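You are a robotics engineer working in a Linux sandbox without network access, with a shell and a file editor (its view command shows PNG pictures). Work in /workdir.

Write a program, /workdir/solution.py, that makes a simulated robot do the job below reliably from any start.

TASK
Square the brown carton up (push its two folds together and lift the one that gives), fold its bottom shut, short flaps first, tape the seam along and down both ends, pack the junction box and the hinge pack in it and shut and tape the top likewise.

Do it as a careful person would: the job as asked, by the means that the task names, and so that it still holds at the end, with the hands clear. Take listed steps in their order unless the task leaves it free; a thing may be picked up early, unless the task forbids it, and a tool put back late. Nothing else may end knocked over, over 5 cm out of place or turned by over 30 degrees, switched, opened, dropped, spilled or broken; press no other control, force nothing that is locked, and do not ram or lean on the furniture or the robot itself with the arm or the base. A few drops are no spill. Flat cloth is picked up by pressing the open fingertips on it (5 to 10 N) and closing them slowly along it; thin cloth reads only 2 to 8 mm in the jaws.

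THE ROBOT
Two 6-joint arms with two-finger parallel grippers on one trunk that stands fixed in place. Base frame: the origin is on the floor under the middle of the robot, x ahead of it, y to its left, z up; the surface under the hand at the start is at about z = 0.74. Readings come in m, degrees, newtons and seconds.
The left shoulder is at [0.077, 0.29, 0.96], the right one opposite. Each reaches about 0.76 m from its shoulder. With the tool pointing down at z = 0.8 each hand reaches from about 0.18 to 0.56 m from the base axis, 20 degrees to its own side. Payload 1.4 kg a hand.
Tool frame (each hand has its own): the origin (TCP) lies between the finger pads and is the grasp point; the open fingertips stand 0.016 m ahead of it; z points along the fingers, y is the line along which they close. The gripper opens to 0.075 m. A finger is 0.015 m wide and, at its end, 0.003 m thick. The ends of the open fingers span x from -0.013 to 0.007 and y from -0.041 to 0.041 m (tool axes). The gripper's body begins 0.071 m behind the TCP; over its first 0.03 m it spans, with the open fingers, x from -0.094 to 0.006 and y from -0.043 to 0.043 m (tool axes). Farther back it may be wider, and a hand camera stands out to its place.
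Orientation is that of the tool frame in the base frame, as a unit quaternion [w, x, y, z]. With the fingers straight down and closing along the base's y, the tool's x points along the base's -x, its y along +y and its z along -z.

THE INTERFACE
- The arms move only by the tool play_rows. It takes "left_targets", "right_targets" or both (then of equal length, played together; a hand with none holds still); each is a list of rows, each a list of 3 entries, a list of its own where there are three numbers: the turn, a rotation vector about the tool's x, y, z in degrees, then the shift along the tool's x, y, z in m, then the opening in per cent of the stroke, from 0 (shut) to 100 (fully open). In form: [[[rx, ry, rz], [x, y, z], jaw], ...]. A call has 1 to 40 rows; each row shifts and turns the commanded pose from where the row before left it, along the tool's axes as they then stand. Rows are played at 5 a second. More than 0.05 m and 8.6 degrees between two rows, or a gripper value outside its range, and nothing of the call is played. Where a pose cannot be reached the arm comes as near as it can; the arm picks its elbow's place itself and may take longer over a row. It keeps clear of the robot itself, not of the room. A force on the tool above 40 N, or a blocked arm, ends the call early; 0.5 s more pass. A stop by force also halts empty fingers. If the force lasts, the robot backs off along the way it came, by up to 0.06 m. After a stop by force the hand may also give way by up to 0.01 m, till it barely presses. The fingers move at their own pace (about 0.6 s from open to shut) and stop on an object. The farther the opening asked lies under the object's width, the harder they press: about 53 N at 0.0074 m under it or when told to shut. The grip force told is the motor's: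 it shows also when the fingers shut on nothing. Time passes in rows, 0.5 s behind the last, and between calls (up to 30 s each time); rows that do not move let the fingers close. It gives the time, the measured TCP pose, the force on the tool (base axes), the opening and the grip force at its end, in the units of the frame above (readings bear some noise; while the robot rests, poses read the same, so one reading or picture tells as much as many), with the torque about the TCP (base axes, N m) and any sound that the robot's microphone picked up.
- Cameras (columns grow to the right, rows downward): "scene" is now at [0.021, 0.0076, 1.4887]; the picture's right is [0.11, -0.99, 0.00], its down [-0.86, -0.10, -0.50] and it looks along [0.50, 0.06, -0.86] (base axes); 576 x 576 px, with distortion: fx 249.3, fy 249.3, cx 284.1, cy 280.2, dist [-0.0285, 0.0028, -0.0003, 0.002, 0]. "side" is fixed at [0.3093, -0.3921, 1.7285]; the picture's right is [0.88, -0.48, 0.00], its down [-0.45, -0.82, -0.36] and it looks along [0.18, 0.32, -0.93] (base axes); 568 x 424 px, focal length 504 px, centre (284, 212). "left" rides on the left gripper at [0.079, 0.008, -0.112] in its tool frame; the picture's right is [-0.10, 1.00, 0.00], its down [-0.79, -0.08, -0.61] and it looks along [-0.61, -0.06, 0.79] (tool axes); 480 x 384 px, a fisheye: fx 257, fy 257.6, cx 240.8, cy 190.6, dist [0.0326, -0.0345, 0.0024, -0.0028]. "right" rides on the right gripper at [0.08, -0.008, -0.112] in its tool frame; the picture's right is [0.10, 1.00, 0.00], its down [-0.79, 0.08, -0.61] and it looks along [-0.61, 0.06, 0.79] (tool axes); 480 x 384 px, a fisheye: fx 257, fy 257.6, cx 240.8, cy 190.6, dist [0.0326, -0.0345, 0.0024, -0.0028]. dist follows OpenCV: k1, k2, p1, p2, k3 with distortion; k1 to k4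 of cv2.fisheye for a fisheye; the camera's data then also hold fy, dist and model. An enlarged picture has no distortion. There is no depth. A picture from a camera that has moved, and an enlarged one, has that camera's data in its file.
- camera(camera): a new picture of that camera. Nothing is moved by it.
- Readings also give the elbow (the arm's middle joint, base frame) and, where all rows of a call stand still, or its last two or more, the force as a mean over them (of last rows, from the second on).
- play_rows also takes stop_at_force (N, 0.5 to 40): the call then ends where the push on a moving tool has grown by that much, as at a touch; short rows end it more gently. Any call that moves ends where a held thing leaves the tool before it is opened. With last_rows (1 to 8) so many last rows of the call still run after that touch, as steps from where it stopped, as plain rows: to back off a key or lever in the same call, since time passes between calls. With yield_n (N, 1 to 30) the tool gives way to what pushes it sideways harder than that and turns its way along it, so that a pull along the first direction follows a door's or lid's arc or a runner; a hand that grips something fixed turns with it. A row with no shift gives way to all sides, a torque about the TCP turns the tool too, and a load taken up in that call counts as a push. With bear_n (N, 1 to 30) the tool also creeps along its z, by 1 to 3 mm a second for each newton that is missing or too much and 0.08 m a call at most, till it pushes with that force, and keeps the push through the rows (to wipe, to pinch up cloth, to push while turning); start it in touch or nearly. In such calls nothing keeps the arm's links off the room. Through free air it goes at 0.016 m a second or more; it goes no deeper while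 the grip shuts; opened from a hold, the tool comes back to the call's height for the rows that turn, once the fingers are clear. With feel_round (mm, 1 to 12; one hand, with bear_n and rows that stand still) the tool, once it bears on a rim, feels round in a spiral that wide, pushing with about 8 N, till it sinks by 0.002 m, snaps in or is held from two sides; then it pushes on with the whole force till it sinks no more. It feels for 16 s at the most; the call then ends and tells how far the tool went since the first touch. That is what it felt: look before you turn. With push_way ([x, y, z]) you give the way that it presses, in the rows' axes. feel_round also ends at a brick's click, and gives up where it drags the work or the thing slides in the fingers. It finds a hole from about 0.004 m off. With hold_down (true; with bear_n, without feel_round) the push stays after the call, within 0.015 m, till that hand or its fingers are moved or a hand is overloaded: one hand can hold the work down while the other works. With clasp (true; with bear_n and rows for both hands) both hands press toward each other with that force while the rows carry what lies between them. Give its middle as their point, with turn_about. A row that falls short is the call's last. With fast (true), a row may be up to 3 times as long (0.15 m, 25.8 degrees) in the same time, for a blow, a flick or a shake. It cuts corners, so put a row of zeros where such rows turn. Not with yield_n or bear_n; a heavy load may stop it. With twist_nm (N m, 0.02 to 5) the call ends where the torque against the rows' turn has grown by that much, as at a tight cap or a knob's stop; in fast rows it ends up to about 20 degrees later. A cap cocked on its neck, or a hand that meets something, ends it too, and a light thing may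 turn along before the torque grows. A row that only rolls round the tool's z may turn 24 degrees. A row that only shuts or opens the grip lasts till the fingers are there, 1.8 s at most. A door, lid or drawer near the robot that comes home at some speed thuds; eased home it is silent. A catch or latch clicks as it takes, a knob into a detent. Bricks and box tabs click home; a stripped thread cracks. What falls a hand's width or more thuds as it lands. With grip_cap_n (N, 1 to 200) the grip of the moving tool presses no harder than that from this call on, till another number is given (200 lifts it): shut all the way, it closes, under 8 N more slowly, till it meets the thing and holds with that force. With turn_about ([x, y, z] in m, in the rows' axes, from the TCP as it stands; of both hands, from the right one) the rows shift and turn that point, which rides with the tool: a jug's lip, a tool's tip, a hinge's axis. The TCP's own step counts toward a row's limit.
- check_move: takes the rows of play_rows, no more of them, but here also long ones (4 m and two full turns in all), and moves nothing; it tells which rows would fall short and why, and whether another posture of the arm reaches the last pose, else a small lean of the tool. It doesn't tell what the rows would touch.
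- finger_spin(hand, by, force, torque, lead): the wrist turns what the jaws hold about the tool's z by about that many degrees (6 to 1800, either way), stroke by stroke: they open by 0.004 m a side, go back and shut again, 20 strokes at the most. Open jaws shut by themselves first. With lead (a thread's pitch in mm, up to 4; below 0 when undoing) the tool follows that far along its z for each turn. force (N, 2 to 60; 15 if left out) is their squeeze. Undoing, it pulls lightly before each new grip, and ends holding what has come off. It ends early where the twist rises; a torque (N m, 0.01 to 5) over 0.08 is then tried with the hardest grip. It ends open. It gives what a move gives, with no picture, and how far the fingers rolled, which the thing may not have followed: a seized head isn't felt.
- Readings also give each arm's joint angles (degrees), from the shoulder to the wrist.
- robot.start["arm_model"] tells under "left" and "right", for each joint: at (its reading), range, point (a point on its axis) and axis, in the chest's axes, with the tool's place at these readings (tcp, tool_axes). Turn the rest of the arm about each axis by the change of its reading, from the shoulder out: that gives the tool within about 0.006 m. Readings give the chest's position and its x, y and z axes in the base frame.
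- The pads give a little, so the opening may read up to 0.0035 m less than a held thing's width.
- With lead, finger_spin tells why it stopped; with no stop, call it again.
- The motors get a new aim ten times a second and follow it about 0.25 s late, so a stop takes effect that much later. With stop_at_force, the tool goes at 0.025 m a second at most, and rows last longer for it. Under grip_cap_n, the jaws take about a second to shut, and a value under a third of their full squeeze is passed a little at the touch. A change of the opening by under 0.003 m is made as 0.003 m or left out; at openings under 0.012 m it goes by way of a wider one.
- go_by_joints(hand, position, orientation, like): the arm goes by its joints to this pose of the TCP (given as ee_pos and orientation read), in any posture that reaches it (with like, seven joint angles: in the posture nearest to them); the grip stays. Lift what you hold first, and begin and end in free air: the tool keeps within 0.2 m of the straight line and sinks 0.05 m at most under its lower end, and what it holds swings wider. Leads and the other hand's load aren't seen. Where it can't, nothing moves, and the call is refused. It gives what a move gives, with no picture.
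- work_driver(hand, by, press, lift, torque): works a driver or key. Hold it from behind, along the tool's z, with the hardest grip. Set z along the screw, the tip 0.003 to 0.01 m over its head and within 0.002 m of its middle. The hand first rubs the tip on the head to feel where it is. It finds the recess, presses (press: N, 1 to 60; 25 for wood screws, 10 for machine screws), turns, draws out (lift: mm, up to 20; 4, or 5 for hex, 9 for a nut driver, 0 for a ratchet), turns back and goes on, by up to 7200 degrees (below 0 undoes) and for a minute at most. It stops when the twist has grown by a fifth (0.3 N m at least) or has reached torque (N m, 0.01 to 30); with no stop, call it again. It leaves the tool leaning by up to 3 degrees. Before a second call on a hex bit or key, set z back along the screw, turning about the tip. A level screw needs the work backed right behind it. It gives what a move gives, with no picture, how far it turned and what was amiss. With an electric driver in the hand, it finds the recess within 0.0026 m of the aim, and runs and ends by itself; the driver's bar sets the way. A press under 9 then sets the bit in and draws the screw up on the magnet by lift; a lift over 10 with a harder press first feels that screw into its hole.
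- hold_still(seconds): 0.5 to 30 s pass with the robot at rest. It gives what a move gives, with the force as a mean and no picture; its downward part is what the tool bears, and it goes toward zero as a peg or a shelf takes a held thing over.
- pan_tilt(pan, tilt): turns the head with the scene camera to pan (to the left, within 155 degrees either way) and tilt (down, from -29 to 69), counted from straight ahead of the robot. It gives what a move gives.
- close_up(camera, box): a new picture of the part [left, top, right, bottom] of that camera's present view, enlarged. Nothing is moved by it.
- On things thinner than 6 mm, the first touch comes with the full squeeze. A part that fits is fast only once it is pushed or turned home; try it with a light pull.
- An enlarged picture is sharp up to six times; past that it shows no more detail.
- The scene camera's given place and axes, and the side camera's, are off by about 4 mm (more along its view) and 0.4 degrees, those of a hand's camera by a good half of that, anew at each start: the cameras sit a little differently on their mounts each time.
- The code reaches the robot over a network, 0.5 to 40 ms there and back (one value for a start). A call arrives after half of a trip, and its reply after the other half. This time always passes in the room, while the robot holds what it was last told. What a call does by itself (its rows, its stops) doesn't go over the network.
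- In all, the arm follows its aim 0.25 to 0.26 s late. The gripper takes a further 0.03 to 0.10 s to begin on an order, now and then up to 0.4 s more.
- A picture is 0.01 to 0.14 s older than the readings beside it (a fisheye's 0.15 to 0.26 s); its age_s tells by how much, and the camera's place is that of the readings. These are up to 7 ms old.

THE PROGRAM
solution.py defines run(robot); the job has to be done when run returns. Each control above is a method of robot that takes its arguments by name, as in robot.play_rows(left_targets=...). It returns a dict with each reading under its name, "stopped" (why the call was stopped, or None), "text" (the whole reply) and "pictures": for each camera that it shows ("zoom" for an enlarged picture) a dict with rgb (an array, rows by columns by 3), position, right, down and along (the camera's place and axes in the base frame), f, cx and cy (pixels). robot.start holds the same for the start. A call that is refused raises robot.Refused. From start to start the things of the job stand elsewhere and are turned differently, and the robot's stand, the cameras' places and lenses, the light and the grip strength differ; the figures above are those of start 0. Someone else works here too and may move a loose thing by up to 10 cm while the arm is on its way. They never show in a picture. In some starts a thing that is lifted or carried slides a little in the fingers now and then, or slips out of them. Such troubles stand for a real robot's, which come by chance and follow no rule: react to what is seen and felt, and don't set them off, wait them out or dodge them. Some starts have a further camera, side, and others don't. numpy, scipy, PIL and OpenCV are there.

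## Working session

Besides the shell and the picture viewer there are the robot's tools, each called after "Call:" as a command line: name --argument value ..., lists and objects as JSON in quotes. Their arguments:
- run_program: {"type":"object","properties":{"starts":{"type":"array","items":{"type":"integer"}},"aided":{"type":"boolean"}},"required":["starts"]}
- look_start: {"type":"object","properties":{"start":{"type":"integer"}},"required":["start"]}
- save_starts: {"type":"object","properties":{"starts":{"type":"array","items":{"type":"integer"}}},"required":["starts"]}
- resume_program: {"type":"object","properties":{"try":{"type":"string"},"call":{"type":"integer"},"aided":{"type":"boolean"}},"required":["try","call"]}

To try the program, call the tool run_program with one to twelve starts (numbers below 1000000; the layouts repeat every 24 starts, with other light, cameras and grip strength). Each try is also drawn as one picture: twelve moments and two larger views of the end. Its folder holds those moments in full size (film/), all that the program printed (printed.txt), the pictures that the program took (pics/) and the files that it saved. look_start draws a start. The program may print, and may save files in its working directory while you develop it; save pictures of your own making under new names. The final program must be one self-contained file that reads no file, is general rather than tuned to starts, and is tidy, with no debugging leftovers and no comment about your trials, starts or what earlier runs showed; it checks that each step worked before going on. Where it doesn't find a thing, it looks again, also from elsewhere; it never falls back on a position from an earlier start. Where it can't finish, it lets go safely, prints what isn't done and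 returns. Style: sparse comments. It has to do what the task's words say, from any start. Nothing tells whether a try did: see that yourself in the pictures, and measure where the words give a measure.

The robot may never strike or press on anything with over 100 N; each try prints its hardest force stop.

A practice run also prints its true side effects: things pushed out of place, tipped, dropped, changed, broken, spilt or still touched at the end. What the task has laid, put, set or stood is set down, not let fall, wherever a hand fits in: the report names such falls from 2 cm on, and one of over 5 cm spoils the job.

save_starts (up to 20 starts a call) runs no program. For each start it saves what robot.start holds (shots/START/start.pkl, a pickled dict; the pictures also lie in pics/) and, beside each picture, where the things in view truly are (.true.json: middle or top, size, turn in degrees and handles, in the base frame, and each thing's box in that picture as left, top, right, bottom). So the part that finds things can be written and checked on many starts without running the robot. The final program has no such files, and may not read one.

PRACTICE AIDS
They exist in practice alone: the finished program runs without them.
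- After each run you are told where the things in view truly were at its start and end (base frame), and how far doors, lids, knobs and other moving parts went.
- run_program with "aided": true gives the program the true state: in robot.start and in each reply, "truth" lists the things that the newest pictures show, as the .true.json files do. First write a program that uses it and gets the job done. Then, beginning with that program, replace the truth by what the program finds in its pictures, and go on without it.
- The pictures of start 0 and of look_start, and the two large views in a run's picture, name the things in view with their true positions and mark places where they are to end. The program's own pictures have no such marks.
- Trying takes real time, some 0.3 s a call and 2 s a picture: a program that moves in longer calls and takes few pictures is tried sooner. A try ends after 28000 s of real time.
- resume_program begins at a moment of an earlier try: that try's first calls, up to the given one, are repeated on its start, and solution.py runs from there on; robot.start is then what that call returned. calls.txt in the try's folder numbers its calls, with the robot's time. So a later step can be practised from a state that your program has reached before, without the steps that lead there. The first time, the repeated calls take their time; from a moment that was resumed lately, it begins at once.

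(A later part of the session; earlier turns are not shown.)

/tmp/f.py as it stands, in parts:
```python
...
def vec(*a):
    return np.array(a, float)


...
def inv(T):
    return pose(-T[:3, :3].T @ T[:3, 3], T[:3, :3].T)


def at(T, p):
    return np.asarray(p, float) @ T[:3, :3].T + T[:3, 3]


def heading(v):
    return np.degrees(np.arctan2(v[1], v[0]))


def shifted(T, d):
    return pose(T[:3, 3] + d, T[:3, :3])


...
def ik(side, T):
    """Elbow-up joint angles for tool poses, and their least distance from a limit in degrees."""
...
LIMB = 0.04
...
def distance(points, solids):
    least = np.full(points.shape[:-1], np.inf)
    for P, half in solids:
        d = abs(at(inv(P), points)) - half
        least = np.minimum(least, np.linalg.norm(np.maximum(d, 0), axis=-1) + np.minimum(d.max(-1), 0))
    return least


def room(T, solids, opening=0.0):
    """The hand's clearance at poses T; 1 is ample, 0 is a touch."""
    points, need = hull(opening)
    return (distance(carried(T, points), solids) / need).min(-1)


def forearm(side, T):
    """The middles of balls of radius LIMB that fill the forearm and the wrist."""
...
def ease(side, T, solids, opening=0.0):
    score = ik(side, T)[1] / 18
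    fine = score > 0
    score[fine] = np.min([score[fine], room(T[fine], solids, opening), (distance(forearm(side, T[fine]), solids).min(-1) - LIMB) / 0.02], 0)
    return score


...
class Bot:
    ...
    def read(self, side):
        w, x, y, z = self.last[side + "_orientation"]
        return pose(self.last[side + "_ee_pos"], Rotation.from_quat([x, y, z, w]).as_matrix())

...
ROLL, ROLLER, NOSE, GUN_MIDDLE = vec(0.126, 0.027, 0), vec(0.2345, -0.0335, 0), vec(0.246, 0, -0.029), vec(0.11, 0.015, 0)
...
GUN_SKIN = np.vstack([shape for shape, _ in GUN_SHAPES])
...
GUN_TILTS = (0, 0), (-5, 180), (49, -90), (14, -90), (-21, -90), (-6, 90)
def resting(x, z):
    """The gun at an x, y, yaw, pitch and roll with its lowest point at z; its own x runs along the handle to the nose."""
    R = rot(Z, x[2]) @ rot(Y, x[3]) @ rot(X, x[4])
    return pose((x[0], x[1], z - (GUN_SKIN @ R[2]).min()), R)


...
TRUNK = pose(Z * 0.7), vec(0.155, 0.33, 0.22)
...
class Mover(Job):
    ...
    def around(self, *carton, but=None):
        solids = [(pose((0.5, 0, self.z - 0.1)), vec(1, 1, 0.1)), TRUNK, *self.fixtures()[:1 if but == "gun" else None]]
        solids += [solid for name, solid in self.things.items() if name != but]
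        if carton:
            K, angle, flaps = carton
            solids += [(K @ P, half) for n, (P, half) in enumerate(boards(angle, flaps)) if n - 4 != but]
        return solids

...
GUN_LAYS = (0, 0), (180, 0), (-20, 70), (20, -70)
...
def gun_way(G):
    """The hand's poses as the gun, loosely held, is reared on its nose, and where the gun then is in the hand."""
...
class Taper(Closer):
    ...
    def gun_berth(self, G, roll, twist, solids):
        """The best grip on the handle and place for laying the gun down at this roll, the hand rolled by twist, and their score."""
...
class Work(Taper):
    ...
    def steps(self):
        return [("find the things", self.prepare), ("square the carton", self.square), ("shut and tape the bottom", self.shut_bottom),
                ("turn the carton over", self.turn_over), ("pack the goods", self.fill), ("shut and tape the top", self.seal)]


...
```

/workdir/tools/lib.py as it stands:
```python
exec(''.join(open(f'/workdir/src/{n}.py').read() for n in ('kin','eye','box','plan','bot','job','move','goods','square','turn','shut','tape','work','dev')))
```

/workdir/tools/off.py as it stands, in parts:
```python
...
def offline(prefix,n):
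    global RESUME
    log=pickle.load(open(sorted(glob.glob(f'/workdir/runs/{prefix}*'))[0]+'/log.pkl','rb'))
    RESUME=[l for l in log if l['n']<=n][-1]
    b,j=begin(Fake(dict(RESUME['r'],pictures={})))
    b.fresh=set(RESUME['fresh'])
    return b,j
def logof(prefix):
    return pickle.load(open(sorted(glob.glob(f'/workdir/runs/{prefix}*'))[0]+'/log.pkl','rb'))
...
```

Call:
run_program --starts '[156,164,168,178]' --aided true

```text
start 156: the program ran to its end; ended at 587 s after 348 calls; force stops 0; side effects: none; picture: runs/141_start156/film.png
truly, at the start (base frame, m): junction box middle [0.508, 0.024, 0.767], turned -85.0 degrees; brown carton inside top [0.506, -0.158, 0.819], turned -120.0 degrees; hinge pack middle [0.652, 0.101, 0.763], turned 86.0 degrees; brown carton back bottom flap middle [0.4, -0.259, 0.756], turned to 0.0 degrees (shut 90.0, open 0.0); brown carton right bottom flap middle [0.389, -0.287, 0.75], turned to -0.0 degrees (shut 90.0, open 0.0); brown carton back wall middle [0.471, -0.299, 0.756], turned to 178.0 degrees (shut 90.0, open 0.0); brown carton front bottom flap middle [0.47, -0.137, 0.748], turned to 0.0 degrees (shut 90.0, open 0.0); brown carton left bottom flap middle [0.488, -0.113, 0.754], turned to 0.0 degrees (shut 90.0, open 0.0); brown carton back top flap middle [0.542, -0.339, 0.756], turned to 0.0 degrees (shut 90.0, open 0.0); brown carton left wall middle [0.555, -0.151, 0.754], turned to 2.0 degrees (shut 90.0, open 0.0); brown carton front top flap middle [0.611, -0.218, 0.748], turned to 0.0 degrees (shut 90.0, open 0.0); brown carton left top flap middle [0.623, -0.189, 0.754], turned to 0.0 degrees (shut 90.0, open 0.0); red tape gun middle [0.511, -0.5, 0.775], turned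 1.0 degrees
truly, at the end (base frame, m): brown carton middle [0.593, -0.057, 0.862], turned 76.0 degrees; junction box middle [0.508, 0.287, 0.767], turned -1.0 degrees; brown carton inside top [0.524, -0.039, 0.902], turned 76.0 degrees; hinge pack middle [0.585, 0.19, 0.763], turned 168.0 degrees; brown carton right bottom flap middle [0.539, 0.027, 0.904], turned to 90.1 degrees (shut 90.0, open 0.0); brown carton left wall middle [0.499, -0.137, 0.862], turned to 88.5 degrees (shut 90.0, open 0.0); brown carton right wall middle [0.549, 0.061, 0.862], turned to 88.5 degrees (shut 90.0, open 0.0); brown carton left bottom flap middle [0.509, -0.102, 0.904], turned to 90.0 degrees (shut 90.0, open 0.0); brown carton back bottom flap middle [0.489, -0.027, 0.908], turned to 90.3 degrees (shut 90.0, open 0.0); brown carton back wall middle [0.455, -0.019, 0.862], turned to 91.5 degrees (shut 90.0, open 0.0); brown carton left top flap middle [0.499, -0.137, 0.785], turned to -1.1 degrees (shut 90.0, open 0.0); brown carton right top flap middle [0.549, 0.061, 0.785], turned to 1.0 degrees (shut 90.0, open 0.0); brown carton front bottom flap middle [0.559, -0.048, 0.908], turned to 90.3 degrees (shut 90.0, open 0.0); brown carton back top flap middle [0.455, -0.019, 0.781], turned to 0.3 degrees (shut 90.0, open 0.0); red tape gun middle [0.519, -0.511, 0.775], turned 1.0 degrees; brown carton front top flap middle [0.593, -0.057, 0.781], turned to 1.0 degrees (shut 90.0, open 0.0)
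truly, parts that move: brown carton back bottom flap turns from 90 (shut) to 0 (open) degrees: 0 at the start, -37.8 to 90.3 on the way, 90.3 at the end; brown carton right bottom flap turns from 90 (shut) to 0 (open) degrees: -0 at the start, -0 to 152.7 on the way, 90.1 at the end; brown carton back wall turns from 90 (shut) to 0 (open) degrees: 178 at the start, 45 to 178 on the way, 91.5 at the end; brown carton front bottom flap turns from 90 (shut) to 0 (open) degrees: 0 at the start, -0.8 to 90.4 on the way, 90.3 at the end; brown carton left bottom flap turns from 90 (shut) to 0 (open) degrees: 0 at the start, 0 to 101.8 on the way, 90 at the end; brown carton back top flap turns from 90 (shut) to 0 (open) degrees: 0 at the start, -2.9 to 1.6 on the way, 0.3 at the end; brown carton left wall turns from 90 (shut) to 0 (open) degrees: 2 at the start, 2 to 135 on the way, 88.5 at the end; brown carton front top flap turns from 90 (shut) to 0 (open) degrees: 0 at the start, -0.6 to 4.1 on the way, 1 at the end

start 164: the program ran to its end; ended at 614 s after 363 calls; force stops 0; side effects: none; picture: runs/141_start164/film.png
truly, at the start (base frame, m): brown carton middle [0.548, -0.132, 0.738], turned -121.0 degrees; junction box middle [0.504, 0.087, 0.758], turned 63.0 degrees; brown carton inside top [0.514, -0.112, 0.81], turned -121.0 degrees; hinge pack middle [0.679, 0.094, 0.754], turned -127.0 degrees; brown carton back bottom flap middle [0.407, -0.211, 0.747], turned to 0.0 degrees (shut 90.0, open 0.0); brown carton right bottom flap middle [0.395, -0.239, 0.741], turned to -0.0 degrees (shut 90.0, open 0.0); brown carton back wall middle [0.477, -0.252, 0.747], turned to 178.0 degrees (shut 90.0, open 0.0); brown carton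 front bottom flap middle [0.478, -0.091, 0.738], turned to 0.0 degrees (shut 90.0, open 0.0); brown carton left bottom flap middle [0.496, -0.067, 0.745], turned to 0.0 degrees (shut 90.0, open 0.0); brown carton back top flap middle [0.547, -0.294, 0.747], turned to 0.0 degrees (shut 90.0, open 0.0); brown carton left wall middle [0.563, -0.106, 0.745], turned to 2.0 degrees (shut 90.0, open 0.0); brown carton front top flap middle [0.618, -0.173, 0.738], turned to 0.0 degrees (shut 90.0, open 0.0); brown carton left top flap middle [0.63, -0.145, 0.745], turned to 0.0 degrees (shut 90.0, open 0.0); red tape gun middle [0.451, -0.544, 0.766], turned -14.0 degrees
truly, at the end (base frame, m): brown carton middle [0.549, -0.06, 0.853], turned 73.0 degrees; junction box middle [0.516, 0.29, 0.758], turned 178.0 degrees; brown carton inside top [0.481, -0.038, 0.893], turned 73.0 degrees; hinge pack middle [0.577, 0.186, 0.754], turned 167.0 degrees; brown carton left wall middle [0.45, -0.135, 0.853], turned to 89.5 degrees (shut 90.0, open 0.0); brown carton right bottom flap middle [0.5, 0.025, 0.895], turned to 90.1 degrees (shut 90.0, open 0.0); brown carton left bottom flap middle [0.461, -0.101, 0.895], turned to 90.0 degrees (shut 90.0, open 0.0); brown carton right wall middle [0.511, 0.059, 0.853], turned to 89.5 degrees (shut 90.0, open 0.0); brown carton back bottom flap middle [0.446, -0.027, 0.899], turned to 90.3 degrees (shut 90.0, open 0.0); brown carton back wall middle [0.412, -0.016, 0.853], turned to 90.5 degrees (shut 90.0, open 0.0); brown carton left top flap middle [0.45, -0.135, 0.776], turned to 0.0 degrees (shut 90.0, open 0.0); brown carton front bottom flap middle [0.515, -0.049, 0.899], turned to 90.3 degrees (shut 90.0, open 0.0); brown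 carton right top flap middle [0.511, 0.059, 0.776], turned to 0.9 degrees (shut 90.0, open 0.0); brown carton back top flap middle [0.413, -0.016, 0.772], turned to 0.8 degrees (shut 90.0, open 0.0); red tape gun middle [0.462, -0.558, 0.766], turned -14.0 degrees; brown carton front top flap middle [0.549, -0.06, 0.772], turned to 0.4 degrees (shut 90.0, open 0.0)
truly, parts that move: brown carton back bottom flap turns from 90 (shut) to 0 (open) degrees: 0 at the start, -26 to 90.4 on the way, 90.3 at the end; brown carton right bottom flap turns from 90 (shut) to 0 (open) degrees: -0 at the start, -0.1 to 153.3 on the way, 90.1 at the end; brown carton back wall turns from 90 (shut) to 0 (open) degrees: 178 at the start, 45 to 178 on the way, 90.5 at the end; brown carton front bottom flap turns from 90 (shut) to 0 (open) degrees: 0 at the start, 0 to 90.4 on the way, 90.3 at the end; brown carton left bottom flap turns from 90 (shut) to 0 (open) degrees: 0 at the start, 0 to 99.4 on the way, 90 at the end; brown carton back top flap turns from 90 (shut) to 0 (open) degrees: 0 at the start, -3.5 to 1.7 on the way, 0.8 at the end; brown carton left wall turns from 90 (shut) to 0 (open) degrees: 2 at the start, 2 to 135 on the way, 89.5 at the end; brown carton front top flap turns from 90 (shut) to 0 (open) degrees: 0 at the start, -0.4 to 4.1 on the way, 0.4 at the end

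start 168: the program ran to its end; ended at 751 s after 419 calls; force stops 1, the hardest at 40 N; side effects: none; picture: runs/141_start168/film.png
truly, at the start (base frame, m): brown carton middle [0.459, -0.116, 0.742], turned -97.0 degrees; junction box middle [0.461, 0.146, 0.761], turned 44.0 degrees; brown carton inside top [0.42, -0.111, 0.814], turned -97.0 degrees; hinge pack middle [0.564, 0.109, 0.757], turned 101.0 degrees; brown carton back bottom flap middle [0.361, -0.245, 0.751], turned to 0.0 degrees (shut 90.0, open 0.0); brown carton front bottom flap middle [0.378, -0.106, 0.742], turned to 0.0 degrees (shut 90.0, open 0.0); brown carton back wall middle [0.442, -0.255, 0.751], turned to 178.0 degrees (shut 90.0, open 0.0); brown carton left bottom flap middle [0.386, -0.077, 0.748], turned to 0.0 degrees (shut 90.0, open 0.0); brown carton left wall middle [0.463, -0.086, 0.748], turned to 2.0 degrees (shut 90.0, open 0.0); brown carton back top flap middle [0.522, -0.265, 0.751], turned to 0.0 degrees (shut 90.0, open 0.0); brown carton front top flap middle [0.54, -0.126, 0.742], turned to 0.0 degrees (shut 90.0, open 0.0); brown carton left top flap middle [0.54, -0.096, 0.748], turned to 0.0 degrees (shut 90.0, open 0.0); red tape gun middle [0.483, -0.47, 0.769], turned -24.0 degrees
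truly, at the end (base frame, m): brown carton middle [0.582, -0.04, 0.857], turned 80.0 degrees; junction box middle [0.51, 0.283, 0.761], turned -2.0 degrees; brown carton inside top [0.511, -0.028, 0.896], turned 80.0 degrees; hinge pack middle [0.593, 0.183, 0.757], turned 168.0 degrees; brown carton right bottom flap middle [0.523, 0.038, 0.898], turned to 90.7 degrees (shut 90.0, open 0.0); red tape gun middle [0.466, -0.286, 0.769], turned 133.0 degrees; brown carton right wall middle [0.529, 0.073, 0.857], turned to 89.3 degrees (shut 90.0, open 0.0); brown carton left wall middle [0.493, -0.127, 0.857], turned to 89.3 degrees (shut 90.0, open 0.0); brown carton left bottom flap middle [0.5, -0.092, 0.898], turned to 90.0 degrees (shut 90.0, open 0.0); brown carton back bottom flap middle [0.476, -0.02, 0.902], turned to 90.3 degrees (shut 90.0, open 0.0); brown carton back wall middle [0.441, -0.014, 0.857], turned to 90.7 degrees (shut 90.0, open 0.0); brown carton right top flap middle [0.529, 0.073, 0.779], turned to 1.0 degrees (shut 90.0, open 0.0); brown carton front bottom flap middle [0.547, -0.034, 0.902], turned to 90.3 degrees (shut 90.0, open 0.0); brown carton left top flap middle [0.494, -0.126, 0.779], turned to 1.4 degrees (shut 90.0, open 0.0); brown carton back top flap middle [0.441, -0.014, 0.775], turned to 0.4 degrees (shut 90.0, open 0.0); brown carton front top flap middle [0.582, -0.04, 0.775], turned to 0.7 degrees (shut 90.0, open 0.0)
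truly, parts that move: brown carton back bottom flap turns from 90 (shut) to 0 (open) degrees: 0 at the start, -34.7 to 90.4 on the way, 90.3 at the end; brown carton front bottom flap turns from 90 (shut) to 0 (open) degrees: 0 at the start, 0 to 90.4 on the way, 90.3 at the end; brown carton back wall turns from 90 (shut) to 0 (open) degrees: 178 at the start, 45 to 178 on the way, 90.7 at the end; brown carton left bottom flap turns from 90 (shut) to 0 (open) degrees: 0 at the start, 0 to 109.5 on the way, 90 at the end; brown carton left wall turns from 90 (shut) to 0 (open) degrees: 2 at the start, 2 to 135 on the way, 89.3 at the end; brown carton back top flap turns from 90 (shut) to 0 (open) degrees: 0 at the start, -1.3 to 2.6 on the way, 0.4 at the end; brown carton front top flap turns from 90 (shut) to 0 (open) degrees: 0 at the start, -1 to 3 on the way, 0.7 at the end; brown carton left top flap turns from 90 (shut) to 0 (open) degrees: 0 at the start, -1.5 to 1.4 on the way, 1.4 at the end

start 178: the program ran to its end; ended at 504 s after 321 calls; force stops 0; side effects: none; picture: runs/141_start178/film.png
truly, at the start (base frame, m): brown carton middle [0.485, -0.015, 0.748], turned -84.0 degrees; junction box middle [0.399, 0.188, 0.767], turned -84.0 degrees; brown carton inside top [0.446, -0.019, 0.819], turned -84.0 degrees; hinge pack middle [0.544, 0.283, 0.763], turned 23.0 degrees; brown carton front bottom flap middle [0.404, -0.023, 0.748], turned to 0.0 degrees (shut 90.0, open 0.0); brown carton back bottom flap middle [0.418, -0.162, 0.757], turned to 0.0 degrees (shut 90.0, open 0.0); brown carton left bottom flap middle [0.405, 0.007, 0.754], turned to 0.0 degrees (shut 90.0, open 0.0); brown carton back wall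 middle [0.499, -0.154, 0.757], turned to 178.0 degrees (shut 90.0, open 0.0); brown carton left wall middle [0.482, 0.015, 0.754], turned to 2.0 degrees (shut 90.0, open 0.0); brown carton left top flap middle [0.559, 0.023, 0.754], turned to 0.0 degrees (shut 90.0, open 0.0); brown carton front top flap middle [0.566, -0.006, 0.748], turned to 0.0 degrees (shut 90.0, open 0.0); brown carton back top flap middle [0.58, -0.146, 0.757], turned to 0.0 degrees (shut 90.0, open 0.0); red tape gun middle [0.555, -0.399, 0.775], turned 6.0 degrees
truly, at the end (base frame, m): brown carton middle [0.588, -0.045, 0.862], turned 77.0 degrees; junction box middle [0.497, 0.388, 0.767], turned 11.0 degrees; brown carton inside top [0.518, -0.029, 0.902], turned 77.0 degrees; hinge pack middle [0.544, 0.283, 0.763], turned 23.0 degrees; brown carton right bottom flap middle [0.532, 0.037, 0.904], turned to 90.3 degrees (shut 90.0, open 0.0); brown carton right wall middle [0.541, 0.072, 0.862], turned to 88.3 degrees (shut 90.0, open 0.0); brown carton left wall middle [0.496, -0.127, 0.862], turned to 88.3 degrees (shut 90.0, open 0.0); brown carton back bottom flap middle [0.484, -0.018, 0.908], turned to 90.3 degrees (shut 90.0, open 0.0); brown carton back wall middle [0.449, -0.01, 0.862], turned to 91.7 degrees (shut 90.0, open 0.0); brown carton left bottom flap middle [0.505, -0.092, 0.904], turned to 90.0 degrees (shut 90.0, open 0.0); brown carton right top flap middle [0.541, 0.071, 0.785], turned to 1.0 degrees (shut 90.0, open 0.0); brown carton front bottom flap middle [0.553, -0.037, 0.908], turned to 90.3 degrees (shut 90.0, open 0.0); brown carton left top flap middle [0.496, -0.127, 0.785], turned to -1.0 degrees (shut 90.0, open 0.0); brown carton back top flap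 middle [0.449, -0.01, 0.781], turned to 0.4 degrees (shut 90.0, open 0.0); red tape gun middle [0.563, -0.41, 0.775], turned 5.0 degrees; brown carton front top flap middle [0.588, -0.045, 0.781], turned to 0.8 degrees (shut 90.0, open 0.0)
truly, parts that move: brown carton front bottom flap turns from 90 (shut) to 0 (open) degrees: 0 at the start, -0.2 to 90.4 on the way, 90.3 at the end; brown carton back bottom flap turns from 90 (shut) to 0 (open) degrees: 0 at the start, -38.1 to 90.4 on the way, 90.3 at the end; brown carton left bottom flap turns from 90 (shut) to 0 (open) degrees: 0 at the start, 0 to 103 on the way, 90 at the end; brown carton back wall turns from 90 (shut) to 0 (open) degrees: 178 at the start, 45 to 178 on the way, 91.7 at the end; brown carton left wall turns from 90 (shut) to 0 (open) degrees: 2 at the start, 2 to 135 on the way, 88.3 at the end; brown carton left top flap turns from 90 (shut) to 0 (open) degrees: 0 at the start, -1.4 to 0 on the way, -1 at the end; brown carton front top flap turns from 90 (shut) to 0 (open) degrees: 0 at the start, -0.2 to 6.1 on the way, 0.8 at the end; brown carton back top flap turns from 90 (shut) to 0 (open) degrees: 0 at the start, -1.4 to 1.5 on the way, 0.4 at the end
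```

```bash
cd /workdir && cp final_136.py solution.py; for d in runs/141*; do echo $d; grep -o "CARRY.*\|!! .*\|HALT.*\|.*Error.*" $d/out.txt | cut -c1-150; done
```

```text
runs/141_start156
CARRY 9 -2: 20/24 22/23 22/17 21/11 26/15 
CARRY 9 -2: 22/29 22/29 21/25 20/11 26/20 
CARRY 9 -2: 20/19 22/23 22/20 21/16 26/18 
CARRY 9 -2: 22/31 22/31 21/24 20/21 26/28 
runs/141_start164
!! stopped stopped in row 8 (left hand): the held thing left the tool; the commanded pose is now the measured one
!! recover stopped in row 8 (left hand): 
CARRY 10 -2: 20/22 21/18 22/21 22/16 26/15 
CARRY 10 -2: 22/28 22/27 21/21 20/10 26/4 
CARRY 10 -2: 20/22 22/27 22/22 22/18 26/17 
CARRY 10 -2: 22/24 22/28 22/22 20/12 26/18 
runs/141_start168
CARRY 11 -6: 15/32 16/30 17/22 18/21 17/21 22/19 
CARRY 11 -6: 18/31 18/29 17/28 16/23 15/8 22/20 
CARRY 11 -6: 16/26 17/27 17/25 18/27 17/15 22/20 
!! stopped stopped in row 3 (right hand): the held thing left the tool; the commanded pose is now the measured one
!! recover stopped in row 3 (right hand):
!! moved tape gun
!! route right 25.8 -23
!! stopped stopped in row 1 (right hand): the arm was blocked (forearm on something outside); the commanded pose is now the measure
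!! recover stopped in row 1 (right hand):
!! route right 62.4 -24
!! stopped stopped in row 35 (right hand): the arm was blocked; the commanded pose is now the measured one
!! recover stopped in row 35 (right hand)
!! route right 98.3 -30
!! stopped stopped in row 34 (right hand): the arm was blocked; the commanded pose is now the measured one
!! recover stopped in row 34 (right hand)
!! route right 98.8 -31
!! stopped stopped in row 35 (right hand): the arm was blocked; the commanded pose is now the measured one
!! recover stopped in row 35 (right hand)
!! route right 62.8 -24
!! stopped stopped in row 35 (right hand): the arm was blocked; the commanded pose is now the measured one
!! recover stopped in row 35 (right hand)
!! route right 98.4 -30
!! stopped stopped in row 34 (right hand): the arm was blocked; the commanded pose is now the measured one
!! recover stopped in row 34 (right hand)
!! route right 98.9 -31
!! stopped stopped in row 34 (right hand): the force on the tool passed its limit at 40 N (the readings are from after the stop); t
!! recover stopped in row 34 (right hand)
!! route right 98.2 -30
!! stopped stopped in row 35 (right hand): the arm was blocked; the commanded pose is now the measured one
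!! recover stopped in row 35 (right hand)
!! route right 98.8 -31
!! stopped stopped in row 35 (right hand): the arm was blocked; the commanded pose is now the measured one
!! recover stopped in row 35 (right hand)
HALT the tape gun cannot be put back
runs/141_start178
CARRY 10 -6: 17/35 18/33 18/28 18/22 22/21 
CARRY 10 -6: 18/31 18/31 18/28 17/17 22/19 
CARRY 10 -6: 17/27 18/28 18/27 18/20 22/22 
CARRY 10 -6: 18/28 18/31 18/29 17/20 22/20 
```

```bash
cd /workdir && grep -n -A22 -B3 "row 3 (right hand)" runs/141_start168/out.txt | cut -c1-420 | head -60; cat src/move.py | sed -n 1,26p | cut -c1-240; sed -n 57,110p src/move.py | cut -c1-240
```

```text
129-CARRY 11 -6: 16/26 17/27 17/25 18/27 17/15 22/20 
130-283 beside K 508 -36 -100 roller 176 -132 -5 hat 75 37 91 F 0 0 -3 
131-284 over K 508 -36 -100 roller -7 36 -1 hat 76 36 91 F 1 -1 -2 
132:(-2 12 -3 | 4 -11 6)<7,-10>(-2 12 -6 | 1 -4 4)*rip <-2,2>(-14 11 2 | 1 -3 0)*rip <-1,3>(-17 13 1 | -1 -3 -2)<-1,0>(-8 12 0 | -5 -3 0)*rip <-0,-0>(9 11 0 | -4 -3 0)*rip <0,-0>(26 11 -4 | -1 -2 -3)<-1,-1>(40 12 -3 | 1 -2 -2)*rip <-0,0>(55 12 -3 | 1 -3 -2)*rip <1,-0>(69 12 -4 | 2 -4 -3)<0,-0>(82 12 -5 | 2 -4 -2)*rip (95 12 -5 | 2 -4 -4)(98 11 0 | 4 -2 3)(129 10 1 | 2 -5 5)*snap !! stopped stopped in row 3 (right han
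133:!! recover stopped in row 3 (right hand):
134-<carton 0.91> [318] see [ 0.512 -0.03 ] -100 err [ 1 -3 -6] [0 0 0] a 91/91 f [90 90 90 90]/[90 90 90 91]
135-!! moved tape gun
136-restore [ 0.5274 -0.3561  0.763 ] [127.   0.   0.]
137-berth 0 -0.54 -0.43 -0.39 0 3
138-berth 180 -7.37 -2.6 -0.91 2965 38
139-berth -20 -8.31 -2.96 -2.85 0 19
140-berth 20 0.1 -0.15 -0.06 1439 12
141-shift 0.1 [ 0.17 -0.98 -0.  ] [ 0.37   -0.36    0.7749] -20.0
142-!! route right 25.8 -23
143-!r-5 aside -4
144-the right forearm leant on something, up to 21 N !! stopped stopped in row 1 (right hand): the arm was blocked (forearm on something outside); the commanded pose is now the measure
145-the right forearm leant on something, up to 9 N the right forearm leant on something, up to 9 N !! recover stopped in row 1 (right hand):
146-the right forearm leant on something, up to 9 N the right forearm leant on something, up to 9 N the right forearm leant on something, up to 7 N restore [ 0.5394 -0.3444  0.763 ] [133.   0.   0.]
147-berth 0 -1.39 -0.71 -0.39 0 3
148-berth 180 -6.84 -2.42 -1.09 3272 38
149-berth -20 -8.3 -2.96 -2.85 0 19
150-berth 20 0.29 -0.06 -0.07 2069 31
151-shift 0.29 [ 0.34 -0.94 -0.  ] [ 0.43   -0.32    0.7749] -20.0
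152-!! route right 62.4 -24
153-!r-6 !r-11 !r-15 !r-20 !r-25 !r-29 !r-34 !r-39 !r-44 !r-48 the right forearm leant on something, up to 44 N !! stopped stopped in row 35 (right hand): the arm was blocked; the commanded pose is now the measured one
154-!! recover stopped in row 35 (right hand)
155-!r-11 !r-17 !r-23 restore [ 0.5393 -0.344   0.763 ] [133.   0.   0.]


REST = {s: pose((0.36, k * 0.27 - 0.05, 1.03), down(-k * 15, 35)) for s, k in SIGN.items()}
TRUNK = pose(Z * 0.7), vec(0.155, 0.33, 0.22)


def tries(count, trouble):
    """Counts the tries at a step and halts the job when they are used up."""
    yield from range(count)
    raise Halt(trouble)


class Mover(Job):
    """Moves the hands clear of what is known to stand on the bench."""

    def fixtures(self):
        return [self.leaflet] + [(self.G @ pose(p), vec(*half)) for p, half in GUN_PARTS]

    def around(self, *carton, but=None):
        solids = [(pose((0.5, 0, self.z - 0.1)), vec(1, 1, 0.1)), TRUNK, *self.fixtures()[:1 if but == "gun" else None]]
        solids += [solid for name, solid in self.things.items() if name != but]
        if carton:
            K, angle, flaps = carton
            solids += [(K @ P, half) for n, (P, half) in enumerate(boards(angle, flaps)) if n - 4 != but]
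        return solids

    def recover(self):
        """Lets go of the card and draws both hands back."""
        bot = self.bot
        for s in SIDES:
            with suppress(Stopped):
                bot.load[s], bot.cargo[s] = (0.0, TIP), np.zeros((0, 3))
                bot.go(s, bot.hand(s))
                if not bot.jaw[s] and bot.opening(s) > 0.001:
                    bot.grip(s, min(100, bot.opening(s) / 0.00075 + 25))
                bot.go(s, shifted(bot.hand(s) @ pose(-Z * 0.025), Z * 0.035), speed=0.06)
        with suppress(Stopped):
            self.rest()

    @contextmanager
    def guarded(self):
        try:
            yield
        except Stopped as why:
            print("!! recover", str(why)[:30])
            self.recover()
```

View /workdir/runs/141_start168/film.png

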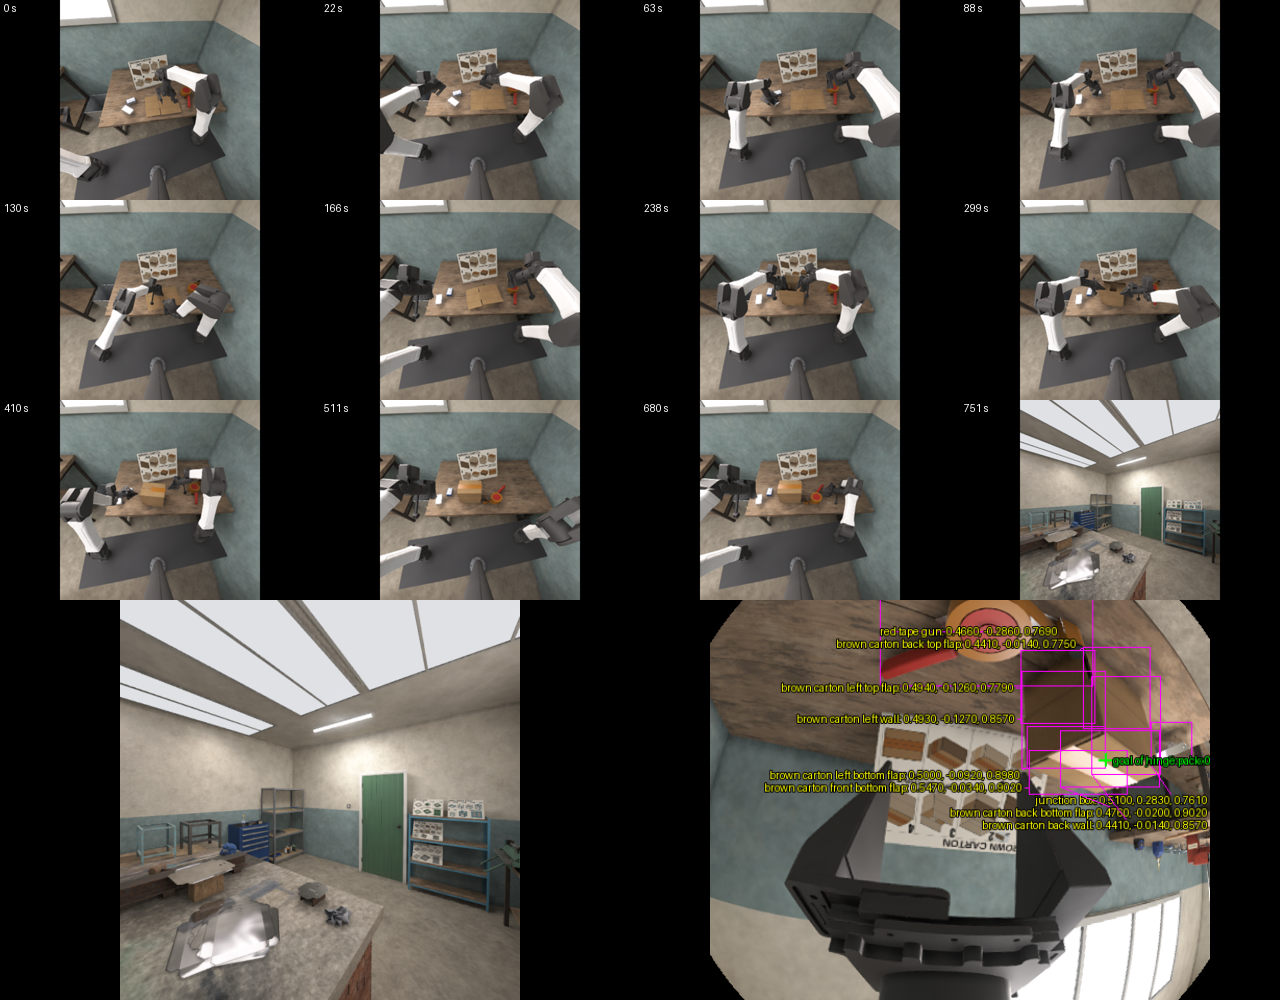

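```bash
cd /workdir && cat src/plan.py | cut -c1-240; sed -n 14,40p src/job.py | cut -c1-240; cat tools/data.py | cut -c1-200
```

```text
LIMB = 0.04
CUBE = np.array([(x, y, z) for x in (-1, 1) for y in (-1, 1) for z in (-1, 1)])
ATTITUDES = np.array([down(yaw, lean, toward) for lean in range(0, 95, 10)
                      for toward in np.linspace(-180, 180, 1 + round(30 * np.sin(np.radians(lean))), endpoint=False)
                      for yaw in range(-180, 180, 15)])


def hull(opening):
    """Points on the hand in tool axes, and the room that each should have."""
    points = []
    for s in (-1, 1):
        for d in (0.012, 0.027, 0.042, 0.058, 0.074):
            points += [(x, s * (opening / 2 + 0.003 + 0.31 * d), 0.016 - d) for x in np.linspace(0.006, -0.004 - 1.23 * d, 2 + int(d / 0.018))]
        points += [(x, s * y, z) for x in (-0.094, -0.06, -0.027, 0.006) for y in (0.015, 0.043) for z in (-0.073, -0.097)]
        points += [(x, s * 0.018, z) for x in (0.035, 0.068, 0.1) for z in (-0.107, -0.137)]
    points += [(x - 0.044, y, z) for x, y in zip(*arc(0.034, np.arange(0, 360, 60))) for z in (-0.13, -0.165, -0.195)]
    points = np.array(points)
    return points, np.minimum(0.22 * np.hypot(points[:, 0], points[:, 2] - 0.016), 0.02)


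def carried(T, points):
    return points @ np.swapaxes(T[..., :3, :3], -1, -2) + T[..., None, :3, 3]


def distance(points, solids):
    least = np.full(points.shape[:-1], np.inf)
    for P, half in solids:
        d = abs(at(inv(P), points)) - half
        least = np.minimum(least, np.linalg.norm(np.maximum(d, 0), axis=-1) + np.minimum(d.max(-1), 0))
    return least


def room(T, solids, opening=0.0):
    """The hand's clearance at poses T; 1 is ample, 0 is a touch."""
    points, need = hull(opening)
    return (distance(carried(T, points), solids) / need).min(-1)


def forearm(side, T):
    """The middles of balls of radius LIMB that fill the forearm and the wrist."""
    q = ik(side, T)[0]
    out = np.stack([np.cos(q[..., 0]), np.sin(q[..., 0]), 0 * q[..., 0]], -1)
    way = lambda pitch: out * np.cos(pitch)[..., None] - Z * np.sin(pitch)[..., None]
    elbow = BASE[side] + 0.02 * out + UPPER * way(q[..., 1] - np.pi / 2)
    fore, pitch = FORE * way(q[..., 1] + q[..., 2] - FORE_BEND), q[..., 1:4].sum(-1)
    wrist = elbow + fore + WRIST * way(pitch)
    return np.stack([elbow + t * fore for t in (0.4, 0.6, 0.8, 1)] + [wrist, wrist + 0.045 * way(pitch - np.pi / 2)], -2)


def ease(side, T, solids, opening=0.0):
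    score = ik(side, T)[1] / 18
    fine = score > 0
    score[fine] = np.min([score[fine], room(T[fine], solids, opening), (distance(forearm(side, T[fine]), solids).min(-1) - LIMB) / 0.02], 0)
    return score


def clearance(side, T, solids, opening, cargo):
    points = np.r_[hull(opening)[0], [TIP + Y * opening / 2, TIP - Y * opening / 2], cargo]
    return np.minimum(distance(carried(T, points), solids).min(-1), distance(forearm(side, T), solids).min(-1) - LIMB)


def tips(p, R, point=TIP):
    T = np.tile(np.eye(4), (len(R), 1, 1))
    T[:, :3, :3], T[:, :3, 3] = R, p - R @ point
    return T


def touch(p, normal, R):
    """The pose in which the shut fingertips touch a face at p."""
    return tip(p + normal * (abs(normal @ R) @ (0.006, 0.003, 0)), R)


def attitude(side, stations, opening=0.0, like=None, among=ATTITUDES):
    """The one attitude of the tool that best serves all (tip place, solids) stations."""
    score = np.full(len(among), 1.0)
    for p, _ in stations:
        score = np.minimum(score, ik(side, tips(p, among))[1] / 18)
    for p, solids in stations:
        fine = score > min(0.3, score.max() - 0.01)
        score[fine] = np.minimum(score[fine], room(tips(p, among[fine]), solids, opening))
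        score[~fine] -= 9
    best = np.argmax(score + (0 if like is None else 0.1 * np.einsum("nij,ij->n", among, like)))
    return among[best], score[best]


def reaching(side, R, *points):
    """The attitude R, leaned outward no more than it takes to reach the points."""
    axis = np.cross(points[0] - BASE[side], Z)
    return max((rot(axis, lean) @ R for lean in range(0, 40, 4)), key=lambda R: min(10, *(ik(side, tip(p, R))[1] for p in points)))


def body(T):
    return [(T @ pose((-0.044, 0, -0.12)), vec(0.05, 0.045, 0.07)), (T @ pose((-0.035, 0, -0.035)), vec(0.045, 0.06, 0.03))]


def limbs(side, T, opening):
    """Clouds of points whose hulls hold the arm and the hand."""
    points, balls = hull(opening)[0], forearm(side, T)
    x, y, z = points.T
    hand = [at(T, points[part]) for part in ((z > -0.08) & (y > 0), (z > -0.08) & (y < 0), (z < -0.06) & (x < 0.01), (z < -0.1) & (x > -0.02))]
    elbow = 3 * balls[0] - 2 * balls[1]
    return [(np.array(part)[:, None] + CUBE * pad).reshape(-1, 3)
            for parts, pad in ((hand, 0.008), (([BASE[side], elbow], [elbow, balls[3]], balls[3:]), LIMB)) for part in parts]


    return np.array([(x, y, z) for x, y in zip(*arc(radius, np.arange(0, 360, 15))) for z in heights]) + middle


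ROLL, ROLLER, NOSE, GUN_MIDDLE = vec(0.126, 0.027, 0), vec(0.2345, -0.0335, 0), vec(0.246, 0, -0.029), vec(0.11, 0.015, 0)
HANDLE = np.r_[CUBE * (0.0625, 0.012, 0.01), CUBE * (0.0625, 0.007, 0.015)] + X * 0.002
PLATE = np.array([(x, y, -0.029) for x, y in ((0.05, -0.015), (0.05, 0.04), (0.16, 0.04), (0.235, -0.04))])
RED, TAPE, STEEL = 1, 2, 3
GUN_SHAPES = ((HANDLE, RED), (drum(0.036, ROLL, 0.025), RED), (drum(0.013, ROLL, 0.03), RED), (drum(0.036, ROLL, -0.025), RED),
              (drum(0.055, ROLL, -0.024, 0.024), TAPE), (drum(0.012, ROLLER, -0.024, 0.024), TAPE), (PLATE, STEEL))
GUN_SKIN = np.vstack([shape for shape, _ in GUN_SHAPES])
GUN_PARTS = (ORIGIN, (0.064, 0.013, 0.016)), (ROLL, (0.055, 0.055, 0.029)), ((0.21, -0.022, 0), (0.038, 0.025, 0.029))
GUN_TILTS = (0, 0), (-5, 180), (49, -90), (14, -90), (-21, -90), (-6, 90)


def resting(x, z):
    """The gun at an x, y, yaw, pitch and roll with its lowest point at z; its own x runs along the handle to the nose."""
    R = rot(Z, x[2]) @ rot(Y, x[3]) @ rot(X, x[4])
    return pose((x[0], x[1], z - (GUN_SKIN @ R[2]).min()), R)


def draw_gun(cam, G):
    eye, picture = at(inv(G), cam["position"]), np.zeros(cam["rgb"].shape[:2], np.uint8)
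    order = lambda middle: (round(middle[2], 3) * eye[2], -np.linalg.norm(middle - eye))
    for shape, stuff in sorted(GUN_SHAPES, key=lambda part: order(part[0].mean(0))):
        cv2.fillConvexPoly(picture, cv2.convexHull(np.int32(project(cam, at(G, shape)) * 16)), stuff, shift=4)
    return picture

exec(open('/workdir/tools/off.py').read())
from PIL import Image
def loadcam(f):
    c={k:np.array(v) if isinstance(v,list) else v for k,v in json.load(open(f[:-4]+'.json')).items()}
    c['rgb']=np.array(Image.open(f).convert('RGB')); return c
def first(s):
    """scene + zooms with parked hands, table height, truth"""
    d=f'/workdir/runs/092_start{s}/pics/'
    sc=loadcam(sorted(glob.glob(d+'*scene.png'))[-1])
    cams=[sc]+[placed({k:c[k] for k in ('rgb','f','cx','cy')},view(sc)) for c in map(loadcam,sorted(glob.glob(d+'*zoom.png')))]
    T=truths(s); return cams,T['junction box']['foot_top_z'][0],T
S12=(0,1,3,6,7,8,12,13,16,18,22,23)
def show(ims,cols=3,w=1800,out='/workdir/v/a.png'):
    ims=[np.dstack([i]*3) if i.ndim==2 else i for i in ims]; ims=[np.clip(i,0,255).astype(np.uint8) for i in ims]
    ims=[cv2.resize(i,ims[0].shape[1::-1]) for i in ims]
    ims+= [ims[0]*0]*(-len(ims)%cols)
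    M=np.vstack([np.hstack(ims[i:i+cols]) for i in range(0,len(ims),cols)])
    Image.fromarray(M).resize((w,int(M.shape[0]*w/M.shape[1])),Image.LANCZOS).save(out)
def zoomof(run,n):
    """the last zoom taken at or before call n"""
    calls=[l.split() for l in open(f'/workdir/runs/{run}/calls.txt')]
    return sorted(glob.glob(f'/workdir/runs/{run}/pics/*zoom.png'))[sum(1 for c in calls if int(c[0])<=n and c[3]=='close_up')-1]
```

```bash
cd /workdir && cat tools/off.py | cut -c1-220; grep -n "ease(" src/*.py | cut -c1-170; ls -d runs/135*; nproc
```

```text
exec(open('/workdir/tools/lib.py').read())
import glob
class Fake:
    Refused=Exception
    def __init__(s,r): s.start=r
def offline(prefix,n):
    global RESUME
    log=pickle.load(open(sorted(glob.glob(f'/workdir/runs/{prefix}*'))[0]+'/log.pkl','rb'))
    RESUME=[l for l in log if l['n']<=n][-1]
    b,j=begin(Fake(dict(RESUME['r'],pictures={})))
    b.fresh=set(RESUME['fresh'])
    return b,j
def logof(prefix):
    return pickle.load(open(sorted(glob.glob(f'/workdir/runs/{prefix}*'))[0]+'/log.pkl','rb'))
def truths(n):
    T={}
    for f in glob.glob(f'/workdir/shots/{n}/pics/*.true.json'):
        d=json.load(open(f))
        for t in (d if isinstance(d,list) else d.get('things',[])): T[t['name']]=t
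    return T
src/goods.py:34:                    options.append((min(ease(s, ends, solids[1:], gap).min(), 0.5) - lean / 60, s, pad, pull, ends))
src/goods.py:54:        take = np.min([[ease("left", shifted(Q, Z * h) @ grips, solids, 0.075) for Q in alike] for h in (0, 0.05)], 0)
src/goods.py:55:        score = np.array([np.min([take.max(0), *(ease("left", Q @ grips, solids, 2 * half[1] + 0.008) for Q in way)], 0) for way in ways])
src/goods.py:132:        self.travel(solids, dict(left=100), right=PARK["right"], left=views[ease("left", views, solids, 0.075).clip(max=0.3).argmax()])
src/plan.py:50:def ease(side, T, solids, opening=0.0):
src/shut.py:39:        tilts = {s: options[np.argmax(np.min([ease(s, np.array([hand(s, tilt, a)[0] for tilt in options]), self.around(K, angle, bent(flaps, {5: a, 7: a}),
src/shut.py:64:        score = np.min([ease("right", np.array([hand(*o, *w) for o in options]), solids, w[2] + 0.012) for w in way], 0); print("nip", score.max().round(2)
src/shut.py:79:        score = np.min([ease("right", np.array([hand(*o, a) for o in options]) @ pose(-Z * back), self.around(K, angle, bent(flaps, {i: a}), but=i), wide)
src/square.py:36:            reach[s] = np.cumprod((ease(s, paths[s], solids[1:], 0.022) > 0.4) & (carried(inv(self.bench) @ way, marks)[..., 0] > 0.025), 0).sum(0)
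src/tape.py:188:                if G[2, 2] < -0.97 and ease("right", np.array(gun_way(G)[0]), self.around(*self.carton, but="gun")[1:], 0.06).min() > 0.2:
src/tape.py:207:            worth = np.min([ease("right", places @ inv(posture) @ T, solids[1:], 0.06) for T in gun_way(posture)[0][::17]], 0).clip(max=0.7)
src/tape.py:214:        serve = lambda P: np.min([room(grips, head, 0.06), *(ease("right", shifted(P, Z * h) @ grips, solids, 0.06) for h in (0, 0.05))], 0)
src/turn.py:41:                score = np.min([ease(side, hands(F, tilt, out), self.around(carton(F, tilt), angle, flaps, but=i), 0.04)
runs/135_start132
runs/135_start133
runs/135_start134
runs/135_start135
runs/135_start136
runs/135_start137
runs/135_start138
runs/135_start140
runs/135_start145
runs/135_start148
runs/135_start150
runs/135_start154
2
```

```bash
cd /workdir && cat > tools/berth.py <<'E'
exec(open('/workdir/tools/off.py').read())
import sys, io, contextlib, time
def true_ease(T,solids):
    return ik("right",T)[1], min(room(T[None],solids,0.06)[0], (distance(forearm("right",T),solids).min()-LIMB)/0.02)
rng=np.random.default_rng(int(sys.argv[1])); bad=n=0; steps=[]; t0=time.time(); calls=0
for d in sorted(glob.glob('/workdir/runs/135*'))[int(sys.argv[1])%2::2]:
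    run=d.split('/')[-1]
    k=[l['n'] for l in logof(run) if l['job'] and l['job'].get('H') is not None][0]
    b,j=offline(run,k)
    for rep in range(int(sys.argv[2])):
        solids=[*j.around(*j.carton, but="gun"), (TRUNK[0], TRUNK[1] + (0.02, 0.05, 0.05))]
        while 1:
            tilt=GUN_TILTS[rng.choice([0,0,0,1,1,1,2,3,4,5])]; yaw=rng.normal(50,55) if rep%2 else rng.uniform(-90,180)
            G=resting([0,0,yaw,*tilt],j.z); mid=vec(rng.uniform(0.33,0.62),rng.uniform(min(j.gun_place[1,3],-0.35)-0.03,-0.2),0)
            G=shifted(G,(mid-at(G,GUN_MIDDLE))*(1,1,0))
            if distance(at(G,GUN_SKIN),solids[1:]).min()>0.003 and at(inv(j.bench),mid)[0]>0.02: break
        tag=f"{run[-3:]} {mid[:2].round(2)} yaw {yaw:.0f} {tilt}:"; ok=True
        for s in range(9):
            if abs(at(G - j.gun_place, GUN_SKIN)).max() < 0.04: break
            if G[2, 2] < -0.97 and ease("right", np.array(gun_way(G)[0]), j.around(*j.carton, but="gun")[1:], 0.06).min() > 0.2:
                G=j.gun_place; tag+=" flip"; continue
            with contextlib.redirect_stdout(io.StringIO()):
                sc, grip, place = max((j.gun_berth(G, *rolls, solids) for rolls in GUN_LAYS), key=lambda one: one[0])
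            calls+=1
            e=[true_ease(P@grip,solids) for P in (G,place)]
            tag+=f" [{e[0][0]:.0f} {e[0][1]:.1f}|{e[1][0]:.0f} {e[1][1]:.1f}>{heading(place[:3,0]):.0f}/{place[2,2]:.1f}]"
            if min(e[0][0],e[1][0])<-6 or min(e[0][1],e[1][1])<-0.15: ok=False; break
            G=resting([*place[:2,3],heading(place[:3,0]),*GUN_TILTS[int(place[2,2]<0)]],j.z)
        else: ok=False
        n+=1; bad+=not ok
        if ok: steps.append(s)
        else: print(tag[:200])
print("bad",bad,"of",n,"steps",np.bincount(steps),"s/plan",round((time.time()-t0)/calls,1))
E
export OMP_NUM_THREADS=1 OPENBLAS_NUM_THREADS=1; (python3 tools/berth.py 0 10 > /tmp/b0 2>&1 & python3 tools/berth.py 1 10 > /tmp/b1 2>&1; wait); cat /tmp/b0 /tmp/b1
```

```text
134 [ 0.4  -0.52] yaw 125 (-21, -90): [-2 4.4|-7 1.0>-20/0.9]
136 [ 0.54 -0.23] yaw -59 (-5, 180): [25 -0.2|34 3.5>-80/-1.0]
136 [ 0.6  -0.54] yaw 78 (-21, -90): [-2 -1.2|19 4.5>2/1.0]
136 [ 0.6  -0.65] yaw 30 (-5, 180): [-1 -5.7|10 1.1>0/0.9]
136 [ 0.51 -0.65] yaw 84 (-5, 180): [-7 2.5|30 2.2>80/-1.0]
136 [ 0.41 -0.55] yaw 96 (0, 0): [-2 -2.6|-1 -0.2>20/0.9]
138 [ 0.58 -0.49] yaw 70 (0, 0): [-0 -2.6|6 0.4>0/0.9]
138 [ 0.35 -0.32] yaw 9 (-21, -90): [-1 -2.4|38 3.4>2/1.0]
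145 [ 0.61 -0.22] yaw 90 (0, 0): [-2 -2.6|39 0.2>8/0.9]
150 [ 0.58 -0.59] yaw 111 (-5, 180): [-7 -5.4|-7 1.0>-20/0.9]
bad 10 of 60 steps [ 0 24 26] s/plan 3.4
133 [ 0.61 -0.21] yaw 121 (0, 0): [-3 -2.6|-3 -0.2>0/0.9]
133 [ 0.49 -0.39] yaw 106 (0, 0): [-1 -2.6|24 0.3>-7/0.9]
135 [ 0.61 -0.48] yaw 92 (-21, -90): [-0 -1.6|51 3.9>-13/1.0]
135 [ 0.45 -0.33] yaw 152 (0, 0): [-2 -2.6|0 0.4>0/0.9]
137 [ 0.35 -0.48] yaw -21 (-5, 180): [31 -0.2|55 4.1>-80/-1.0]
140 [ 0.54 -0.43] yaw 134 (0, 0): [-0 -2.6|19 0.5>-13/0.9]
148 [ 0.46 -0.36] yaw 112 (0, 0): [-0 -2.6|1 0.2>20/0.9]
154 [ 0.5  -0.38] yaw 108 (0, 0): [-0 -2.6|-0 -0.5>20/0.9]
154 [ 0.38 -0.21] yaw -14 (-5, 180): [-2 -1.4|12 2.8>40/-1.0]
bad 9 of 60 steps [ 0 37 14] s/plan 3.4
```

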